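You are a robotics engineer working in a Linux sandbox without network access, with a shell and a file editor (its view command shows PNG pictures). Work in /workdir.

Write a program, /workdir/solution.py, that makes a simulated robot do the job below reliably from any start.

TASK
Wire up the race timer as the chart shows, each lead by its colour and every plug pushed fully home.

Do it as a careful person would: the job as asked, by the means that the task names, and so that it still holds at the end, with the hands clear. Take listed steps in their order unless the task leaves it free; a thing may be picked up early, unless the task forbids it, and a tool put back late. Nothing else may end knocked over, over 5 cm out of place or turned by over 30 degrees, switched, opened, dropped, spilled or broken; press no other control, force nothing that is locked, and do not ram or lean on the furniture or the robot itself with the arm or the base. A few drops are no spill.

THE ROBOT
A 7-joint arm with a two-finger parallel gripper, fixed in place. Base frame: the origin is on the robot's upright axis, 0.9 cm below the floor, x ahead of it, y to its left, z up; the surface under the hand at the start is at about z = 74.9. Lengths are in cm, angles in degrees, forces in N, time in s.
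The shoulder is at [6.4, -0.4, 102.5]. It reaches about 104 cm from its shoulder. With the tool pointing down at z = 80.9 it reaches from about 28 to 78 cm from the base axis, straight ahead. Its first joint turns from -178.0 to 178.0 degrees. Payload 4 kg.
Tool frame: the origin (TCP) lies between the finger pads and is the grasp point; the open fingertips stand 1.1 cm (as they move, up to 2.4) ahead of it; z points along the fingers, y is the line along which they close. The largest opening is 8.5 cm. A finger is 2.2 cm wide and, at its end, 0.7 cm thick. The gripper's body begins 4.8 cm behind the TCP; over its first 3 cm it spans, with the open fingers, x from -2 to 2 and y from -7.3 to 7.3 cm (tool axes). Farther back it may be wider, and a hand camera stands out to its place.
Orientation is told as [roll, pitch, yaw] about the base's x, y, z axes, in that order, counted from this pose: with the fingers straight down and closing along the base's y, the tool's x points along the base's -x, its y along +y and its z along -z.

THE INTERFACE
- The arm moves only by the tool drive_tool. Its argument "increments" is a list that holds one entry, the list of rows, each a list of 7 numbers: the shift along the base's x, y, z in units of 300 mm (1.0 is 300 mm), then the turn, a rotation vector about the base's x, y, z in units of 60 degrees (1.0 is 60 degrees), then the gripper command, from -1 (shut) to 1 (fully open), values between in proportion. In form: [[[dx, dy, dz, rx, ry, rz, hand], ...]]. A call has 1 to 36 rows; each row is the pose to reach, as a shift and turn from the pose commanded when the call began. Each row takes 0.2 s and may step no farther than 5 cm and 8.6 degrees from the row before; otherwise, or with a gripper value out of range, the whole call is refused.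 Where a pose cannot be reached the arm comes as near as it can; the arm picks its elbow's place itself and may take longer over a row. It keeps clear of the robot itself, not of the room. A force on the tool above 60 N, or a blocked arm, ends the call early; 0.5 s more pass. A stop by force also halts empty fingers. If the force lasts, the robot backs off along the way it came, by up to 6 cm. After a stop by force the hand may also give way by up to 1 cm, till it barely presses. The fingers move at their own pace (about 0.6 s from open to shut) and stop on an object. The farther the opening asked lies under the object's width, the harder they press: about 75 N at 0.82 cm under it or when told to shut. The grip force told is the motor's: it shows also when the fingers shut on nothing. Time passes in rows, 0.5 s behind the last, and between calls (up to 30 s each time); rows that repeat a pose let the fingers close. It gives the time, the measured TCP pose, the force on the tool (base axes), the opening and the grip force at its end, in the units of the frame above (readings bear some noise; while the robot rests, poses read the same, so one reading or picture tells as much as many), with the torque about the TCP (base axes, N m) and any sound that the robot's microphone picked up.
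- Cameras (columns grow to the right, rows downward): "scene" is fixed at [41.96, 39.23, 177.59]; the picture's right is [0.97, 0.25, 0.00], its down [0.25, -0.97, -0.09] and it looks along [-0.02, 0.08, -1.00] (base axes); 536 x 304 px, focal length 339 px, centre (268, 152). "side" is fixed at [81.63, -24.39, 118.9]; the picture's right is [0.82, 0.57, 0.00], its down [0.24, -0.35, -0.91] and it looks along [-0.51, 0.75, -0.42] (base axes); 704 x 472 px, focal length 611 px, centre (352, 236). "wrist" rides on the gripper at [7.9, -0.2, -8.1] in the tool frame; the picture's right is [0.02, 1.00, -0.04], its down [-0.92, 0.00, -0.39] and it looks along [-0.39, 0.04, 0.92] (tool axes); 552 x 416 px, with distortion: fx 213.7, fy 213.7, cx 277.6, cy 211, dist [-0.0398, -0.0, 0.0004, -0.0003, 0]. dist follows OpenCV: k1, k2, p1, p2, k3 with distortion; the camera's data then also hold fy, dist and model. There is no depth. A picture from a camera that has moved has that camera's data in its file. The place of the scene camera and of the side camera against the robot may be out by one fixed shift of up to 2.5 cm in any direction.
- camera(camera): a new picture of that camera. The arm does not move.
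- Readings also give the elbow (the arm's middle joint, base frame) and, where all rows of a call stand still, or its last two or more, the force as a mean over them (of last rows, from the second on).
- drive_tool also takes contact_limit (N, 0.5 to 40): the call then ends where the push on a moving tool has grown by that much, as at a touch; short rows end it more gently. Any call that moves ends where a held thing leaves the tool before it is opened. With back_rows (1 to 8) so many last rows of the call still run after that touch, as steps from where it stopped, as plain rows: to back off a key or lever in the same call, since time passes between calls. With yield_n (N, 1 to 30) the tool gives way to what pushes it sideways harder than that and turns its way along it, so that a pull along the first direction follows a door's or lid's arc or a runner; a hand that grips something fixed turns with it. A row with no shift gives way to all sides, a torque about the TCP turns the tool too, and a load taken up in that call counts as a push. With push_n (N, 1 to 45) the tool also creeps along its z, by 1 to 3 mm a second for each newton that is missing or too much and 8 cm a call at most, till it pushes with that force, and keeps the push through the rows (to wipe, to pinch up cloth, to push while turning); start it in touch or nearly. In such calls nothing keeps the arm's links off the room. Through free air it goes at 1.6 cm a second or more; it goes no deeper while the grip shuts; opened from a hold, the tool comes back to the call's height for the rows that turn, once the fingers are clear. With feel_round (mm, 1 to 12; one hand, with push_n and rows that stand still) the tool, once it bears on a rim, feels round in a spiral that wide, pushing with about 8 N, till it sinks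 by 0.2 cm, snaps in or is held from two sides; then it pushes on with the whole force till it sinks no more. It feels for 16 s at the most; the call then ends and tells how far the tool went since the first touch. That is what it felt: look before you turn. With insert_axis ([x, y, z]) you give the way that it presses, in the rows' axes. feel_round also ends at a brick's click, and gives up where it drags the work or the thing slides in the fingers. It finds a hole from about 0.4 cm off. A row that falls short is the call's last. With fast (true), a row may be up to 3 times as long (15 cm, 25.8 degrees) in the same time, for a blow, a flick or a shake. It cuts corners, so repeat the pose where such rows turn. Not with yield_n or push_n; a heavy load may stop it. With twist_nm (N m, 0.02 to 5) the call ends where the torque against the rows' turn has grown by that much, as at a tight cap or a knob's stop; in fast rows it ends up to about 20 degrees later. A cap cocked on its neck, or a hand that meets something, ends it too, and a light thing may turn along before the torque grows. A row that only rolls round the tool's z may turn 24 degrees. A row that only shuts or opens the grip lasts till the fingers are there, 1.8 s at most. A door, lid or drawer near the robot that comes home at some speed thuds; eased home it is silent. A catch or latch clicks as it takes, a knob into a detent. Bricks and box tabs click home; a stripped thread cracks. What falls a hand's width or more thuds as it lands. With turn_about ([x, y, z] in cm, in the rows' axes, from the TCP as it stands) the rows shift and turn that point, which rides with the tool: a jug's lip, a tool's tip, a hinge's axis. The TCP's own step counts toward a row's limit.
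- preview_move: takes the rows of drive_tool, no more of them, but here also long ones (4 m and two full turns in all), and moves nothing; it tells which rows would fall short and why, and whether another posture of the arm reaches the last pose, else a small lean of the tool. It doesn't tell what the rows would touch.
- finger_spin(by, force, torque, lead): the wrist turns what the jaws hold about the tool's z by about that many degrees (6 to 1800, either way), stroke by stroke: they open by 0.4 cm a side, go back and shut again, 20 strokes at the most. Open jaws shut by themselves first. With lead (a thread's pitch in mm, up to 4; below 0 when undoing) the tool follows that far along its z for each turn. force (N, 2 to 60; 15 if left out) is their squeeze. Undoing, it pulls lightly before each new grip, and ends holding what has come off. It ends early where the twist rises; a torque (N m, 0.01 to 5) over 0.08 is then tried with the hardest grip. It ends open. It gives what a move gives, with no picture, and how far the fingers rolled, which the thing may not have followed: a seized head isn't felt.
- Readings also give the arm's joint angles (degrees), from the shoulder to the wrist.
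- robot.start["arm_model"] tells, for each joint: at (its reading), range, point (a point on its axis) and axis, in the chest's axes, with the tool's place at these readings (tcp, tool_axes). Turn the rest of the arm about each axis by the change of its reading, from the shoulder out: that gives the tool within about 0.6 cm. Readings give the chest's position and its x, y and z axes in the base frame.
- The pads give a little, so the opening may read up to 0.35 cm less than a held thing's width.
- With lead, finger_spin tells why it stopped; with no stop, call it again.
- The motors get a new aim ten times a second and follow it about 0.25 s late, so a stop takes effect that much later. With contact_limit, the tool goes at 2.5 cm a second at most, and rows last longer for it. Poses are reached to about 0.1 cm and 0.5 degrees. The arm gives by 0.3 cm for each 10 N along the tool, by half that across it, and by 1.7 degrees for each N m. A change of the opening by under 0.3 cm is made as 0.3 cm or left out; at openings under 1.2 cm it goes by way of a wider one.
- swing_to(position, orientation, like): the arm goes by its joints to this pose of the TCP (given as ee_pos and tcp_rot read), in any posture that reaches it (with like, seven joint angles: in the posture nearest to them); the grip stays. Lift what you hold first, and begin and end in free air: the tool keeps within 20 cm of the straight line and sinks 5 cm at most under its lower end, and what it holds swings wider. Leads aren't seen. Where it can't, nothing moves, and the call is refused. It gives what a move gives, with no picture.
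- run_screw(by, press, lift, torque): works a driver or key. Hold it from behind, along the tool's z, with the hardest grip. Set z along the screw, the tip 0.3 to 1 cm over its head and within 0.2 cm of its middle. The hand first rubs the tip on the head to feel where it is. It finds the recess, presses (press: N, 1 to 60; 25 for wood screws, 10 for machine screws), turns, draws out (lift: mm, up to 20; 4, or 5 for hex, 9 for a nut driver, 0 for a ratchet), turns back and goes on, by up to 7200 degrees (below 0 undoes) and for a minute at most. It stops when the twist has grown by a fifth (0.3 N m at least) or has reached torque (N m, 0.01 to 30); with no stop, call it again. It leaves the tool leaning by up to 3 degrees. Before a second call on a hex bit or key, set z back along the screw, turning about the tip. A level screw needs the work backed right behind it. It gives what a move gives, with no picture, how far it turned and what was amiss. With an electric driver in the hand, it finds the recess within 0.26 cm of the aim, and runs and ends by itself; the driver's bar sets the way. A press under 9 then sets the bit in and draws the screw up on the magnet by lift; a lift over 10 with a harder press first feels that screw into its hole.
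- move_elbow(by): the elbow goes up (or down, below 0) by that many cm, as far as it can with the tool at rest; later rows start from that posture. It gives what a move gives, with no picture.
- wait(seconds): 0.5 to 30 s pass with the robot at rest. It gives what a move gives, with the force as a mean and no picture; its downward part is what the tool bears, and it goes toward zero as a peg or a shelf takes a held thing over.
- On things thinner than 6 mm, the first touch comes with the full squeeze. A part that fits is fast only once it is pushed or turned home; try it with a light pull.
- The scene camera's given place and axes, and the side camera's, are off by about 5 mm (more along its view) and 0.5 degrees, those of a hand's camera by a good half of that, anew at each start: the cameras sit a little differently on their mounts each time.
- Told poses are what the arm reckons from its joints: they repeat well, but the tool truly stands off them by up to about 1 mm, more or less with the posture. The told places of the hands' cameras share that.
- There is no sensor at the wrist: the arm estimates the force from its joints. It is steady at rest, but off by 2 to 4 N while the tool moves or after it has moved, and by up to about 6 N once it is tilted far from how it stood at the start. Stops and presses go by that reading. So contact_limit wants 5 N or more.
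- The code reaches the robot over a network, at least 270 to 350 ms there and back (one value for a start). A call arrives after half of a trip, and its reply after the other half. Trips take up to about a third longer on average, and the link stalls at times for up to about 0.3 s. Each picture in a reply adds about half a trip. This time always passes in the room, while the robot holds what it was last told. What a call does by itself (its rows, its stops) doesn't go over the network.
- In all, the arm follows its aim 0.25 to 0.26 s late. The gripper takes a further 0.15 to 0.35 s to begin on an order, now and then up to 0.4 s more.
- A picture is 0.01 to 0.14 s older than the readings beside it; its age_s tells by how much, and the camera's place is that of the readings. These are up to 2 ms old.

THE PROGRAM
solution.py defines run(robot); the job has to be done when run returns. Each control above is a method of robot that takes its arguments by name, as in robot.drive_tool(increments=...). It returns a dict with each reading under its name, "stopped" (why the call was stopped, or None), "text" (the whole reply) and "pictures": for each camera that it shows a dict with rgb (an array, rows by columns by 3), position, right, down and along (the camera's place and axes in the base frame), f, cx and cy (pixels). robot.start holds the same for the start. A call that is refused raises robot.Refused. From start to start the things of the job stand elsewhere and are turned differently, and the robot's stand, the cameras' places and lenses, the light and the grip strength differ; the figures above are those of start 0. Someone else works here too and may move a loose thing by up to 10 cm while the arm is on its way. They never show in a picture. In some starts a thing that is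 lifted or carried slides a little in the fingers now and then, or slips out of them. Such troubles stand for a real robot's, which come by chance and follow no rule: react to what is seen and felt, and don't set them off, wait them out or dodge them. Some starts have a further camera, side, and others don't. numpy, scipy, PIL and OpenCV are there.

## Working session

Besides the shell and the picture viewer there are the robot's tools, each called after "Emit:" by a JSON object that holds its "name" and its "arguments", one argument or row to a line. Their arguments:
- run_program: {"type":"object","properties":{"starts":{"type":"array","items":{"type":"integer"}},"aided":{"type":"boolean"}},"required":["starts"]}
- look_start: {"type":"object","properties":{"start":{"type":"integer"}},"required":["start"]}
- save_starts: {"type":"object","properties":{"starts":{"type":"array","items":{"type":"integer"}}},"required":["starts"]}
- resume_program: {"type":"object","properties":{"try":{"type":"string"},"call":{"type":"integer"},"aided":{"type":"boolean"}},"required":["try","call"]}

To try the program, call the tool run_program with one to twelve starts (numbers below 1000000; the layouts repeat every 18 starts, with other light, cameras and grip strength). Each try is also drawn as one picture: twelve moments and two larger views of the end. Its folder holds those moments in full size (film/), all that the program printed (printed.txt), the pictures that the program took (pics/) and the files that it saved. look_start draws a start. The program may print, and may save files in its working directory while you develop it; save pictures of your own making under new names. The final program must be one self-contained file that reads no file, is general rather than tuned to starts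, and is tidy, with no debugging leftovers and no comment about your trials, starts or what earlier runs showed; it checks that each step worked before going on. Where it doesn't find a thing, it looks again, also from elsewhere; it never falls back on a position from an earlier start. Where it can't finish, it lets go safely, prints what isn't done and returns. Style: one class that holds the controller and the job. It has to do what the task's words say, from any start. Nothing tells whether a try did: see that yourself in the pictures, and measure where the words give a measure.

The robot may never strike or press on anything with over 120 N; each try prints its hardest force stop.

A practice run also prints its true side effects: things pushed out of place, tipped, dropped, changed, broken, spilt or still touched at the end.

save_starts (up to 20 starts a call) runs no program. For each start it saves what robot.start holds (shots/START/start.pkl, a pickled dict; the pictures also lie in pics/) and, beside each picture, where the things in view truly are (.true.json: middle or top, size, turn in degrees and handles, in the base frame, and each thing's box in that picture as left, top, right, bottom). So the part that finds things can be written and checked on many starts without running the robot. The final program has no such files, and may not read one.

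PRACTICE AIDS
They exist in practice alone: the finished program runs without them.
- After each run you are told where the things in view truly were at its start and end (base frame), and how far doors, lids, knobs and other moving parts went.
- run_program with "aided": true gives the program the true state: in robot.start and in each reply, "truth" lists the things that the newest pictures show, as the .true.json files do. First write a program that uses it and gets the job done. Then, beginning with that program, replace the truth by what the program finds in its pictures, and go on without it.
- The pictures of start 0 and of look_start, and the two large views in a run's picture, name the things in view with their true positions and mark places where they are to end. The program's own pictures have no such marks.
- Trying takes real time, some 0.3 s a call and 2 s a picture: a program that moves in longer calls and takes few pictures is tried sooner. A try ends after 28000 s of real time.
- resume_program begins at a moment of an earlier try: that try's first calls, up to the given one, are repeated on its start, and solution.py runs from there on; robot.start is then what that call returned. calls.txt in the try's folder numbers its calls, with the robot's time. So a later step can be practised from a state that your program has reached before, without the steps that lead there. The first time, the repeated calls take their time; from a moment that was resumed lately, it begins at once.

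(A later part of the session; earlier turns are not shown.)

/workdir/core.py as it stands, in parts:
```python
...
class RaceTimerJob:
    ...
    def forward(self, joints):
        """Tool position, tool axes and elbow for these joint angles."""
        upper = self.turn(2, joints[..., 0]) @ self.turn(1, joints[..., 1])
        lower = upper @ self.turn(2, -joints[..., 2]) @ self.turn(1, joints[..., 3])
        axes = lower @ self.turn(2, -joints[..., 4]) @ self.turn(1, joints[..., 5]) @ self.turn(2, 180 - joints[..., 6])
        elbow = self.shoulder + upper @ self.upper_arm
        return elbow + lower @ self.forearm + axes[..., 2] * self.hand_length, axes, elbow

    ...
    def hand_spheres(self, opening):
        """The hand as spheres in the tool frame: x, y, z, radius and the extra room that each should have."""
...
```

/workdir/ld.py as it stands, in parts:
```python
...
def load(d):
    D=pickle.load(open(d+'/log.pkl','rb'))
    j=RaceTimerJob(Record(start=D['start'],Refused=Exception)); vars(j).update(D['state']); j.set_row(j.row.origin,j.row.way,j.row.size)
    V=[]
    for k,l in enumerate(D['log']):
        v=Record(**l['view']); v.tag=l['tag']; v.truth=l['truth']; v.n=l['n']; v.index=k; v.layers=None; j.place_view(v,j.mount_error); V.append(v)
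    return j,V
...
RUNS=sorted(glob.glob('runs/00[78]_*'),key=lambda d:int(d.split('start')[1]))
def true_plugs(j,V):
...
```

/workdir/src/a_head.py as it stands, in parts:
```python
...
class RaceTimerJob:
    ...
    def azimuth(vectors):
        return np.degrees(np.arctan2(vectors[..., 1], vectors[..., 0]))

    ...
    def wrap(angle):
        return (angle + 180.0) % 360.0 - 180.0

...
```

```bash
cd /workdir && ls runs/009_start14 runs/009_start14/film | head -40; grep -n "photo" runs/009_start14/dev.txt | awk '{print $2,$4}' | tr '\n' ' ' | cut -c1-1500; echo; grep "photo" runs/009_start10/dev.txt | awk '{print $1,$3}' | tr '\n' ' ' | cut -c1-900; cat mont.py
```

```text
runs/009_start14:
calls.txt
dev.txt
film
film.png
log.pkl
pics
printed.txt
solution.py

runs/009_start14/film:
00_0s.png
01_58s.png
02_96s.png
03_143s.png
04_216s.png
05_316s.png
06_496s.png
07_685s.png
08_895s.png
09_1050s.png
10_1228s.png
11_1387s.png
#3 0 #6 1 #9 2 #11 3 #13 4 #15 5 #17 6 #19 7 #22 8 #25 9 #28 10 #31 11 #33 12 #37 13 #43 14 #45 15 #47 16 #49 17 #52 18 #54 19 #57 20 #59 21 #61 22 #64 23 #67 24 #70 25 #73 26 #77 27 #85 28 #87 29 #89 30 #91 31 #93 32 #96 33 #101 34 #104 35 #108 36 #111 37 #113 38 #115 39 #119 40 #128 41 #131 42 #134 43 #136 44 #139 45 #141 46 #143 47 #147 48 #155 49 #157 50 #159 51 #161 52 #164 53 #170 54 #173 55 #176 56 #178 57 #181 58 #183 59 #185 60 #189 61 #197 62 #199 63 #201 64 #203 65 #205 66 #208 67 #214 68 #217 69 #220 70 #222 71 #225 72 #228 73 #232 74 #240 75 #243 76 #246 77 #249 78 #251 79 #254 80 #261 81 #263 82 #266 83 #268 84 #270 85 #274 86 #281 87 #283 88 #285 89 #287 90 #290 91 #296 92 #298 93 #301 94 #303 95 #305 96 #308 97 #312 98 #325 99 #327 100 #330 101 #332 102 #334 103 #337 104 #341 105 #355 106 #357 107 #360 108 #362 109 #365 110 #369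 111 #382 112 #384 113 #387 114 #389 115 #391 116 #394 117 #398 118 #411 119 #413 120 #416 121 #418 122 #420 123 #424 124 #431 125 #433 126 #435 127 #437 128 #440 129 #446 130 #448 131 #450 132 #452 133 #454 134 #456 135 #458 136 #461 137 #465 138 #473 139 #475 140 #477 141 #479 142 #481 143 #484 144 #490 145 #493 146 #495 147 #497 148 #500 149 #502 150 #504 151 #506 152 #510 153 #518 154 #520 155 #522 156 #524 157 #526 158 #529 159 #535 160 #537 161 #540 162 #542 163 #544 164 #546 165 #548 166 #550 167 #554 168 #561 169 #563 170 #565 171 #567 172 #569 173 #572 174 #573 175 #576 176 #582 177 #584 178 #587 179 #591 180 #599 181 #601 182 

#3 0 #6 1 #9 2 #11 3 #13 4 #15 5 #17 6 #19 7 #22 8 #25 9 #28 10 #30 11 #32 12 #36 13 #43 14 #45 15 #47 16 #49 17 #51 18 #54 19 #60 20 #62 21 #65 22 #67 23 #70 24 #73 25 #77 26 #83 27 #85 28 #87 29 #89 30 #91 31 #94 32 #99 33 #101 34 #104 35 #107 36 #110 37 #112 38 #114 39 #116 40 #119 41 #121 42 #123 43 #126 44 #128 45 #131 46 #133 47 #135 48 #137 49 #139 50 #141 51 #143 52 #145 53 #149 54 #154 55 #156 56 #158 57 #160 58 #163 59 #168 60 #170 61 #173 62 #175 63 #177 64 #180 65 #184 66 #191 67 #193 68 #195 69 #197 70 #199 71 #202 72 #208 73 #210 74 #213 75 #215 76 #217 77 #220 78 #224 79 #236 80 #238 81 #241 82 #243 83 #246 84 #249 85 #251 86 #254 87 #256 88 #258 89 #261 90 #263 91 #266 92 #269 93 #272 94 #274 95 #276 96 #278 97 #282 98 #290 99 #292 100 #294 101 #296 102 #299 103 #302 104 #305 105 #309 106 #311 107 #313 108 #315 109 #317 110 #320 111 #323 112 #326 113 #329 114 #332 115 #33
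import pickle, numpy as np, cv2, sys
def mont(ims, cols, name, labels=None):
    h=max(i.shape[0] for i in ims); w=max(i.shape[1] for i in ims)
    rows=(len(ims)+cols-1)//cols
    M=np.zeros((rows*h,cols*w,3),np.uint8)
    for k,i in enumerate(ims):
        i=np.ascontiguousarray(i).copy()
        if i.ndim==2: i=np.dstack([i]*3)
        if labels is not None: cv2.putText(i,str(labels[k]),(3,16),0,0.55,(255,0,255),2)
        M[k//cols*h:k//cols*h+i.shape[0],k%cols*w:k%cols*w+i.shape[1]]=i
    cv2.imwrite(name,M[...,::-1])
```

```bash
cd /workdir && export OMP_NUM_THREADS=1 OPENBLAS_NUM_THREADS=1 && python3 ld.py runs/009_start14 24,25,26,27,28,29,32,33,34,95,96,97,98,99,104,105
```

```text
(no output)
```

View /workdir/v/a.png

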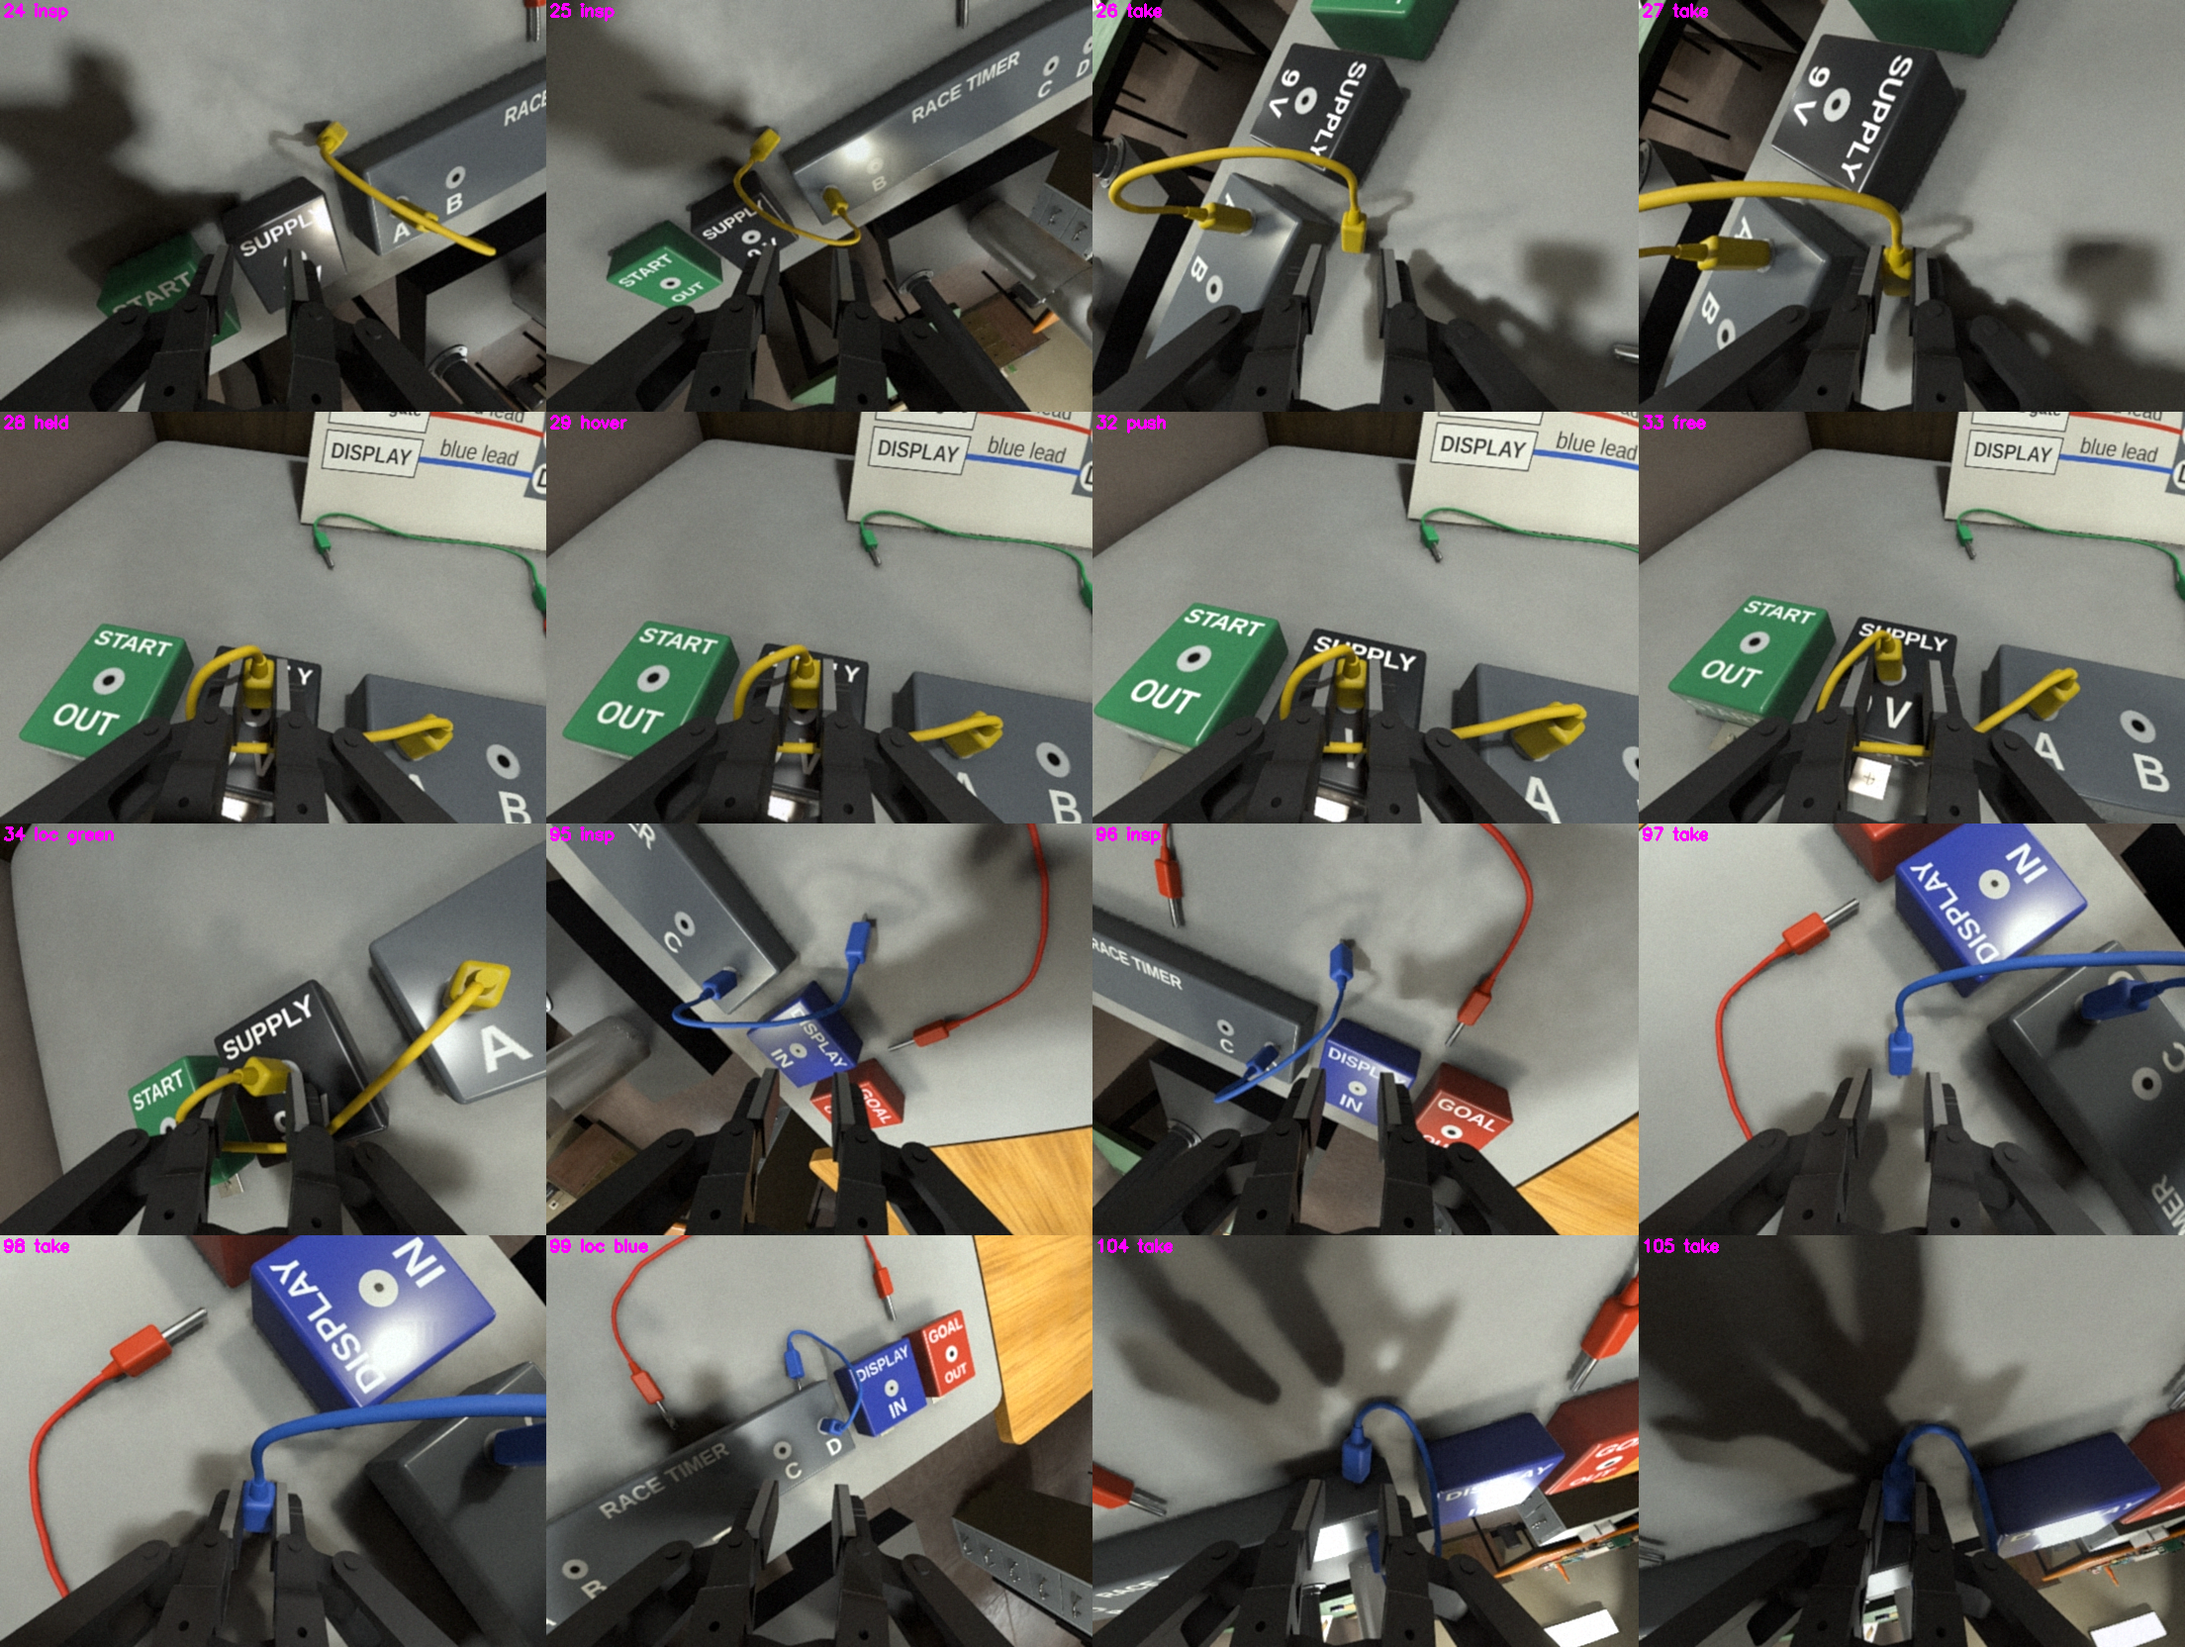

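View /workdir/runs/009_start14/film.png

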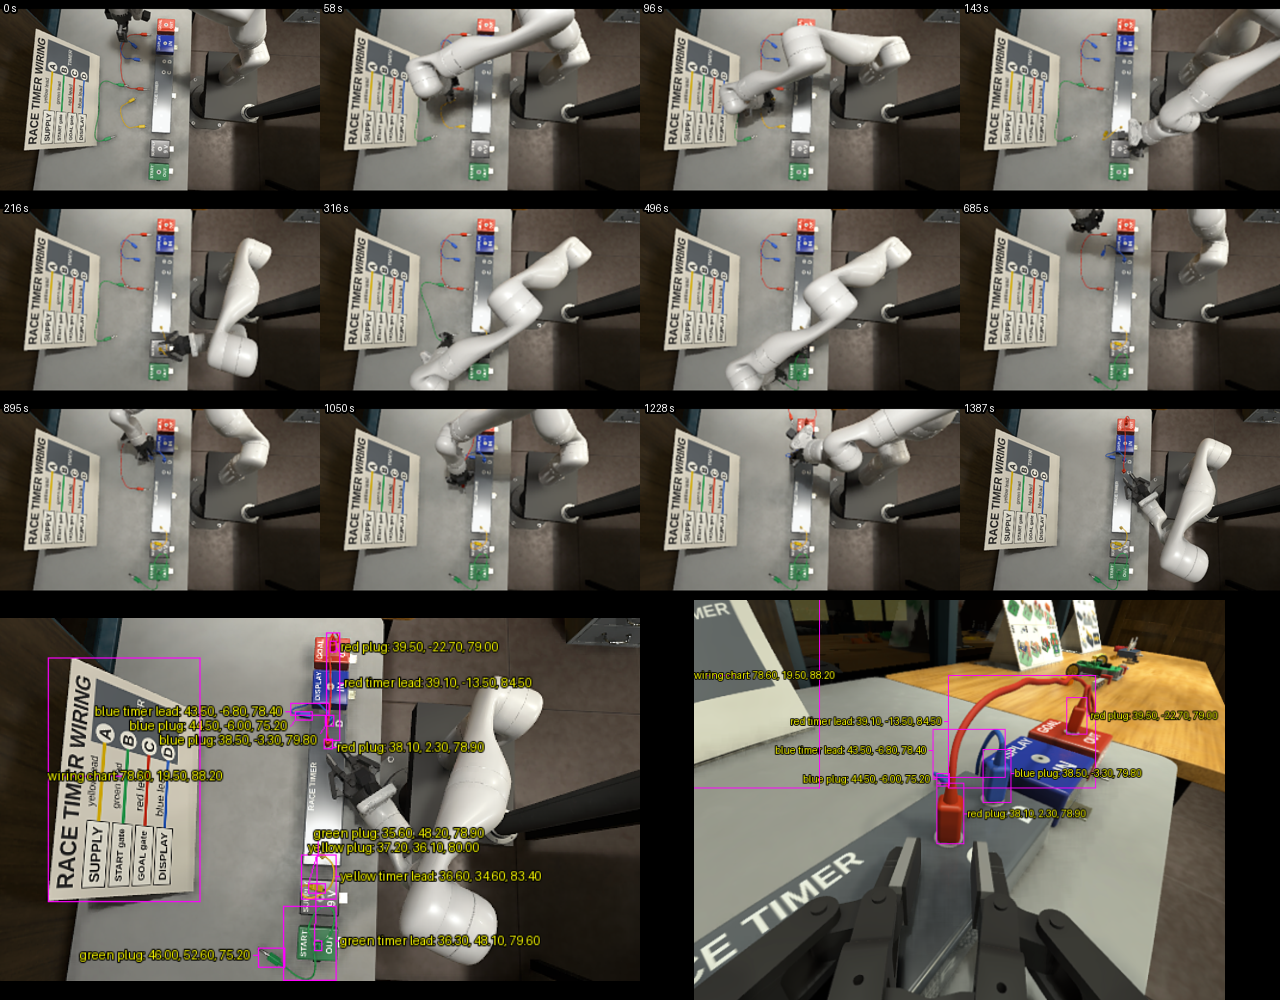

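```bash
cd /workdir && export OMP_NUM_THREADS=1 OPENBLAS_NUM_THREADS=1 && cat > t14.py <<'EOF'
from ld import *
for k,qs in ((10,[[64, 46, -3, 104, -46, -9, -59]]),(14,[[74, 56, -22, 91, -57, -55, -20],[74, 31, -18, 90, -52, -48, -14]])):
    j,V=load('runs/009_start%d'%k)
    print(j.joint_range.tolist(), j.hand_length)
    for q in qs:
        p,a,_=j.forward(np.array(q,float)); S=j.hand_spheres(2.8); C=(p+S[:,:3]@a.T-j.row.origin)@j.row.axes
        print(k,(p-j.row.origin)@j.row.axes,(C[:,1]+S[:,3]).max())
for d in RUNS:
    j,V=load(d); print(d[-7:],'shoulder',(j.shoulder-j.row.origin)@j.row.axes,'head %.0f'%j.row.heading,'chart',(j.chart.origin-j.row.origin)@j.row.axes, ' '.join('%s(%.0f,%.0f,%.0f)'%(p.colour[0],*((p.position-j.row.origin)@j.row.axes)[:2],j.wrap(j.azimuth(p.axes[:,2])-j.row.heading-180)) for p in true_plugs(j,V)))
EOF
python3 t14.py
```

```text
[[-175.0, 175.0], [-126.0, 126.0], [-175.0, 175.0], [2.0, 145.0], [-175.0, 175.0], [-117.0, 117.0], [-175.0, 175.0]] 30.950007088221
10 [-8.   59.38  2.34] 62.336033568984256
[[-175.0, 175.0], [-126.0, 126.0], [-175.0, 175.0], [2.0, 145.0], [-175.0, 175.0], [-117.0, 117.0], [-175.0, 175.0]] 30.950074207702215
14 [-6.4  59.84 10.6 ] 62.90215660943668
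14 [-6.33 60.36 44.01] 63.25063736273269
_start0 shoulder [-49.01  -6.76  23.4 ] head 47 chart [30.53  4.58 -4.13] y(15,15,11) y(16,3,5) g(9,30,19) g(15,7,-27) r(12,-36,2) r(13,-6,-3) b(16,-24,30) b(7,-22,42)
_start1 shoulder [-44.24  -4.69  24.5 ] head 51 chart [27.85 10.51 -4.6 ] y(8,24,22) y(12,13,13) g(17,33,-14) g(14,4,-7) r(10,-34,-6) r(18,-7,-12) b(14,-25,-42) b(22,-17,-34)
_start2 shoulder [-43.27 -14.93  24.29] head 31 chart [26.85 -8.05 -4.87] y(14,27,36) y(15,19,-31) g(21,38,-55) g(9,10,-50) r(17,-39,-8) r(16,-9,9) b(11,-24,-26) b(10,-14,5)
_start3 shoulder [-47.27  -1.02  23.58] head 53 chart [28.29  5.16 -4.69] y(15,23,-46) y(13,10,-18) g(16,31,9) g(13,5,-17) r(9,-43,8) r(9,-11,-0) b(5,-31,-9) b(6,-19,-7)
_start4 shoulder [-47.12 -14.66  24.29] head 41 chart [28.65  2.44 -4.81] y(18,24,17) y(16,16,-18) g(14,37,34) g(18,8,43) r(13,-33,7) r(10,-7,17) b(13,-24,13) b(11,-16,15)
_start5 shoulder [-37.98  -2.98  24.3 ] head 34 chart [32.14  5.71 -4.92] y(15,20,-61) y(10,18,-76) g(19,30,4) g(20,1,49) r(9,-34,-15) r(14,-9,-9) b(17,-25,15) b(10,-16,25)
_start6 shoulder [-50.25  -3.86  23.56] head 52 chart [28.15 -9.4  -4.09] y(14,25,-14) y(14,15,2) g(12,29,49) g(22,6,-6) r(17,-41,34) r(16,-8,11) b(12,-28,-33) b(14,-19,-45)
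_start7 shoulder [-51.77   2.    25.19] head 34 chart [28.64 -9.63 -3.6 ] y(13,21,35) y(16,10,31) g(14,30,-11) g(16,5,9) r(16,-38,-9) r(9,-12,47) b(7,-25,-18) b(12,-20,-14)
_start8 shoulder [-44.23  -4.57  23.74] head 54 chart [30.69 10.97 -4.28] y(7,28,11) y(10,14,45) g(19,34,-7) g(14,-0,39) r(17,-37,-35) r(16,-9,-20) b(7,-28,-26) b(7,-20,-4)
_start9 shoulder [-49.97   1.68  25.16] head 46 chart [ 30.84 -11.64  -4.06] y(10,17,3) y(11,6,25) g(19,41,-19) g(21,4,50) r(19,-34,1) r(19,-6,9) b(13,-24,41) b(9,-8,-4)
start10 shoulder [-33.63   0.51  25.17] head -3 chart [ 31.05 -11.86  -4.08] y(13,18,-14) y(12,8,-25) g(10,23,34) g(25,2,25) r(18,-36,-39) r(18,-5,-50) b(17,-25,18) b(16,-12,16)
start11 shoulder [-40.76 -14.89  24.93] head 35 chart [30.7  -4.81 -4.68] y(9,23,9) y(17,18,16) g(17,28,12) g(20,1,3) r(15,-36,1) r(8,-12,39) b(12,-17,-64) b(20,-9,-76)
start12 shoulder [-34.87  -7.11  23.39] head 33 chart [27.8  -0.86 -3.94] y(16,31,-46) y(9,18,-14) g(8,42,36) g(20,12,63) r(18,-31,-33) r(13,-7,15) b(12,-23,21) b(8,-14,25)
start13 shoulder [-32.83 -11.52  24.25] head -11 chart [30.69 -5.95 -4.31] y(9,26,73) y(11,22,7) g(29,29,18) g(20,4,34) r(13,-36,-36) r(13,-11,-13) b(17,-30,16) b(10,-19,-5)
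start14 shoulder [-32.27 -11.02  24.03] head 3 chart [31.76  3.26 -4.6 ] y(9,16,7) y(15,3,33) g(25,22,22) g(21,-4,-7) r(11,-31,-0) r(11,-2,-0) b(16,-25,-39) b(14,-18,-7)
start15 shoulder [-33.63 -12.82  24.05] head 10 chart [33.46 -4.96 -3.73] y(9,21,31) y(18,16,38) g(9,38,34) g(24,10,72) r(23,-28,73) r(6,0,62) b(11,-31,-28) b(14,-22,-12)
start16 shoulder [-44.01 -12.04  24.93] head 39 chart [27.73  9.95 -4.28] y(10,30,24) y(21,21,57) g(9,35,28) g(21,11,42) r(12,-41,-1) r(15,-10,-30) b(13,-28,9) b(17,-20,-5)
start17 shoulder [-43.17 -14.21  24.71] head 52 chart [29.3   2.39 -4.41] y(7,24,2) y(7,14,-20) g(21,36,-8) g(20,10,0) r(19,-33,48) r(15,-0,-4) b(11,-25,-33) b(8,-18,-9)
```

```bash
cd /workdir && cat > x1.py <<'EOF'
import numpy as np
np.set_printoptions(precision=2,suppress=True,linewidth=200)
def run(robot):
    S=dict(l=robot.start)
    p0=np.array(robot.start['ee_pos']); r0=np.array(robot.start['tcp_rot']); aim=np.zeros(3)
    def go(d,n=1,rest=0,show=True,**kw):
        d=np.array(d,float)
        rows=[list(d*min(k+1,n)/n/30)+[0,0,0,-1] for k in range(n+rest)]
        l=S['l']=robot.drive_tool(increments=[rows],**kw); aim[:]+=d
        if l['stopped'] or 'push_n' in kw: aim[:]=np.array(l['ee_pos'])-p0
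        if show: print('aim',aim,'p',np.array(l['ee_pos'])-p0,'r',np.array(l['tcp_rot'])-r0,'F',F(),'T',l['ft_torque'],l.get('heard') or '',(l['stopped'] or '')[:60])
        return 'snap' in str(l.get('heard'))
    def F(): return np.array(S['l']['wrist_force'])-S.get('f0',0)
    def out():
        go([0,0,-aim[2]],6); go(-aim,show=False); go([0,0,-0.6],2,show=False); S['f0']=np.array(S['l']['wrist_force']); go([0,0,-1.4],5)
    go([0,0,-0.6],2,show=False); S['f0']=np.array(S['l']['wrist_force']); go([0,0,-1.4],5)
    print('plain')
    for k in range(12):
        if go([0,0,-0.25]) or F()[2]>46: break
    out(); print('nulling')
    for k in range(12):
        if go(F()*[.02,.02,0]+[0,0,-0.25]) or F()[2]>46: break
    out(); print('push_n')
    try: go([0,0,0],1,30,push_n=45,insert_axis=[0,0,-1]); print(S['l']['text'][:600])
    except robot.Refused as e: print(e)
    go([0,0,0]); out(); print('push_n yield')
    try: go([0,0,0],1,30,push_n=45,yield_n=2,insert_axis=[0,0,-1]); print(S['l']['text'][:600])
    except robot.Refused as e: print(e)
    go([0,0,0]); out(); print('yield')
    try: go([0,0,-1.8],18,2,yield_n=2); print(S['l']['text'][:600])
    except robot.Refused as e: print(e)
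    go([0,0,0])
EOF
cp x1.py solution.py; sed -n 203,208p runs/009_start5/calls.txt
```

```text
203 486.9 s swing_to
204 487.4 s camera
205 489.3 s drive_tool
206 489.6 s camera
207 492.6 s drive_tool
208 492.9 s camera
```

Emit:
{"name": "resume_program", "arguments": {
  "try": "009_start5",
  "call": 205
}}

```text
start 5: the program ran to its end; ended at 550 s after 34 calls; force stops 0; side effects: timer blue lead b is still touched; picture: runs/010_start5/film.png
truly, at the start (base frame, cm): yellow timer lead middle [40.7, 43.6, 74.4]; yellow plug middle [36.2, 49.0, 74.8], turned -117.0 degrees; yellow plug middle [34.0, 44.3, 74.8], turned -132.0 degrees; green timer lead middle [49.0, 53.1, 74.3]; green plug middle [33.6, 59.1, 74.8], turned -52.0 degrees; green plug middle [51.4, 35.1, 74.8], turned -7.0 degrees; red timer lead middle [65.1, 16.8, 74.4]; red plug middle [61.3, 0.5, 74.8], turned -71.0 degrees; red plug middle [51.7, 24.2, 74.8], turned -65.0 degrees; blue timer lead middle [61.7, 19.5, 74.4]; blue plug middle [63.5, 12.9, 74.8], turned -41.0 degrees; blue plug middle [53.1, 16.5, 74.8], turned -31.0 degrees
truly, at the end (base frame, cm): yellow timer lead middle [25.1, 33.5, 84.0]; yellow plug middle [26.7, 37.1, 79.8], turned -30.0 degrees; yellow plug middle [23.1, 32.2, 76.3], turned -110.0 degrees; green timer lead middle [49.0, 53.1, 74.3]; green plug middle [33.6, 59.1, 74.8], turned -52.0 degrees; green plug middle [51.4, 35.1, 74.8], turned -7.0 degrees; red timer lead middle [54.6, 16.3, 75.8]; red plug middle [61.5, 0.2, 74.8], turned -32.0 degrees; red plug middle [39.5, 29.8, 74.9], turned -116.0 degrees; blue timer lead middle [49.3, 13.4, 80.4]; blue plug middle [53.6, 9.0, 75.4], turned 7.0 degrees;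 blue plug middle [44.7, 10.5, 79.5], turned -25.0 degrees
39, 0.04]  
push_n
aim [ 0.09 -0.1  -2.54] p [ 0.09 -0.1  -2.54] r [0.7 2.1 0.7] F [-2.6 -9.7 45. ] T [0.33, 0.65, 0.07] snap 
time_s: 522.5
ee_pos: [43.91, 8.71, 80.25]
tcp_rot: [1.0, 74.0, -113.6]
wrist_force: [-2.0, -10.9, 45.0]
mean force: [-1.67, -10.36, 41.6]
ft_torque: [0.33, 0.65, 0.07]
grip_width: 1.48
gripper_force: 96.1
joint angles: [-37.1, 66.4, -1.6, 126.6, 97.5, -70.3, 13.5]
elbow: [36.41, -23.7, 119.42]
joints allow a turn about the tool's z of: [190.0, -160.0]
chest position: [-0.07, -0.03, 102.48]
chest axes: [[1.0, 0.0, 0.0007], [0.0, 1.0, 0.0003], [-0.0007, -0.0003, 1.0]]
heard: snap
aim [ 0.09 -0.1  -2.54] p [ 0.09 -0.1  -2.54] r [0.7 2.1 0.7] F [-2.5 -9.7 45.1] T [0.32, 0.64, 0.08]  
aim [ 0.09 -0.1   0.  ] p [ 0.12  0.   -2.45] r [ 0.3 -0.5  0.1] F [  3.5   0.6 -13.2] T [0.01, 0.38, 0.0]  
aim [ 0.  0. -2.] p [ 0.08 -0.05 -2.52] r [1.  1.3 0.8] F [-4.1 -6.8 32.1] T [0.24, 0.53, -0.07]  
push_n yield
aim [ 0.06 -0.16 -2.57] p [ 0.06 -0.16 -2.57] r [0.4 3.5 0.1] F [-3.9  0.  43.9] T [0.31, 0.44, -0.01]  
time_s: 537.0
ee_pos: [43.88, 8.65, 80.22]
tcp_rot: [0.7, 75.4, -114.2]
wrist_force: [-0.4, -4.0, 44.2]
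mean force: [-0.85, -4.89, 43.97]
ft_torque: [0.31, 0.44, -0.01]
grip_width: 1.48
gripper_force: 96.1
joint angles: [-38.2, 67.7, -2.3, 126.2, 98.1, -70.8, 14.0]
elbow: [36.3, -24.49, 118.49]
joints allow a turn about the tool's z of: [190.0, -160.0]
chest position: [-0.06, -0.04, 102.5]
chest axes: [[1.0, 0.0, 0.0006], [0.0, 1.0, 0.0002], [-0.0006, -0.0002, 1.0]]
aim [ 0.06 -0.16 -2.57] p [ 0.06 -0.16 -2.57] r [0.4 3.5 0.1] F [-3.9  0.1 44. ] T [0.32, 0.43, -0.04]  
aim [ 0.06 -0.16  0.  ] p [ 0.09 -0.09 -2.5 ] r [-0.2  1.3 -0.5] F [ 1.6  8.5 -9.3] T [0.07, 0.42, 0.07]  
aim [ 0.  0. -2.] p [ 0.05 -0.17 -2.57] r [0.4 3.1 0.1] F [-4.6 -6.  30.9] T [0.29, 0.62, 0.01]  
yield
aim [ 0.   0.  -3.8] p [ 0.03 -0.18 -2.61] r [1.1 4.2 0.6] F [-1.5 -5.  38.7] T [0.5, 0.45, -0.04]  
time_s: 549.2
ee_pos: [43.85, 8.63, 80.18]
tcp_rot: [1.4, 76.1, -113.7]
wrist_force: [3.1, -4.3, 42.9]
mean force: [1.89, -4.52, 43.92]
ft_torque: [0.5, 0.45, -0.04]
grip_width: 1.48
gripper_force: 96.3
joint angles: [-38.5, 68.4, -2.4, 126.1, 98.1, -71.3, 14.8]
elbow: [36.31, -24.8, 118.02]
joints allow a turn about the tool's z of: [190.0, -160.0]
chest position: [-0.06, -0.02, 102.48]
chest axes: [[1.0, 0.0, 0.0005], [0.0, 1.0, 0.0002], [-0.0005, -0.0002, 1.0]]
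aim [ 0.   0.  -3.8] p [ 0.03 -0.18 -2.61] r [1.  4.2 0.5] F [-1.5 -4.8 38.9] T [0.48, 0.46, -0.05]
```

```bash
cd /workdir && head -22 runs/010_start5/printed.txt
```

```text
aim [ 0.  0. -2.] p [ 0.11 -0.01 -1.81] r [0.6 0.3 0.5] F [ 0.  -2.   5.5] T [0.07, 0.5, 0.3]  
plain
aim [ 0.    0.   -2.25] p [ 0.09 -0.03 -1.85] r [1.1 0.5 1. ] F [ 1.6 -0.8  8.4] T [0.15, 0.48, 0.34]  
aim [ 0.   0.  -2.5] p [ 0.1  -0.05 -1.95] r [1.  0.7 0.9] F [-0.4 -2.4 12.2] T [0.26, 0.47, 0.31]  
aim [ 0.    0.   -2.75] p [ 0.08 -0.06 -2.04] r [1.2 1.  1.1] F [-1.  -3.  17.1] T [0.25, 0.48, 0.27]  
aim [ 0.  0. -3.] p [ 0.09 -0.05 -2.11] r [1.4 1.1 1.3] F [-1.6 -3.6 20.5] T [0.27, 0.42, 0.2]  
aim [ 0.    0.   -3.25] p [ 0.1  -0.05 -2.5 ] r [0.9 0.9 0.8] F [-2.  -2.  16.8] T [0.23, 0.4, -0.01] snap 
aim [0. 0. 0.] p [ 0.    0.02 -0.03] r [0.  0.  0.1] F [-1.2  0.4 -1.6] T [0.32, 0.45, 0.2] pop 
aim [ 0.  0. -2.] p [ 0.11 -0.04 -1.75] r [0.7 0.3 0.6] F [ 2.6 -2.3  2.8] T [0.35, 0.39, 0.34]  
nulling
aim [ 0.05 -0.05 -2.25] p [ 0.14 -0.04 -1.88] r [0.3 0.6 0.3] F [ 1.  -2.4  8.3] T [0.32, 0.46, 0.33]  
aim [ 0.07 -0.09 -2.5 ] p [ 0.11 -0.05 -1.94] r [0.8 0.9 0.8] F [ 1.8 -2.  11.8] T [0.34, 0.41, 0.28]  
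aim [ 0.11 -0.13 -2.75] p [ 0.1  -0.08 -2.02] r [0.4 1.1 0.5] F [-0.4 -3.2 16.6] T [0.33, 0.48, 0.35]  
aim [ 0.1 -0.2 -3. ] p [ 0.1  -0.08 -2.12] r [0.9 1.4 1. ] F [ 0.4 -3.1 20.4] T [0.42, 0.38, 0.33]  
aim [ 0.11 -0.26 -3.25] p [ 0.11 -0.09 -2.51] r [0.1 1.2 0.4] F [ 0. -1. 17.] T [0.42, 0.4, 0.31] snap 
aim [ 0.11 -0.26  0.  ] p [ 0.12 -0.3   0.01] r [0.1 0.  0.2] F [ 2.1  0.9 -2.4] T [0.32, 0.41, 0.17] pop 
aim [ 0.  0. -2.] p [ 0.08 -0.03 -1.79] r [1.1 0.4 0.9] F [ 1.9 -1.3  5.4] T [-0.08, 0.39, 0.04]  
push_n
aim [ 0.09 -0.1  -2.54] p [ 0.09 -0.1  -2.54] r [0.7 2.1 0.7] F [-2.6 -9.7 45. ] T [0.33, 0.65, 0.07] snap 
time_s: 522.5
ee_pos: [43.91, 8.71, 80.25]
tcp_rot: [1.0, 74.0, -113.6]
```

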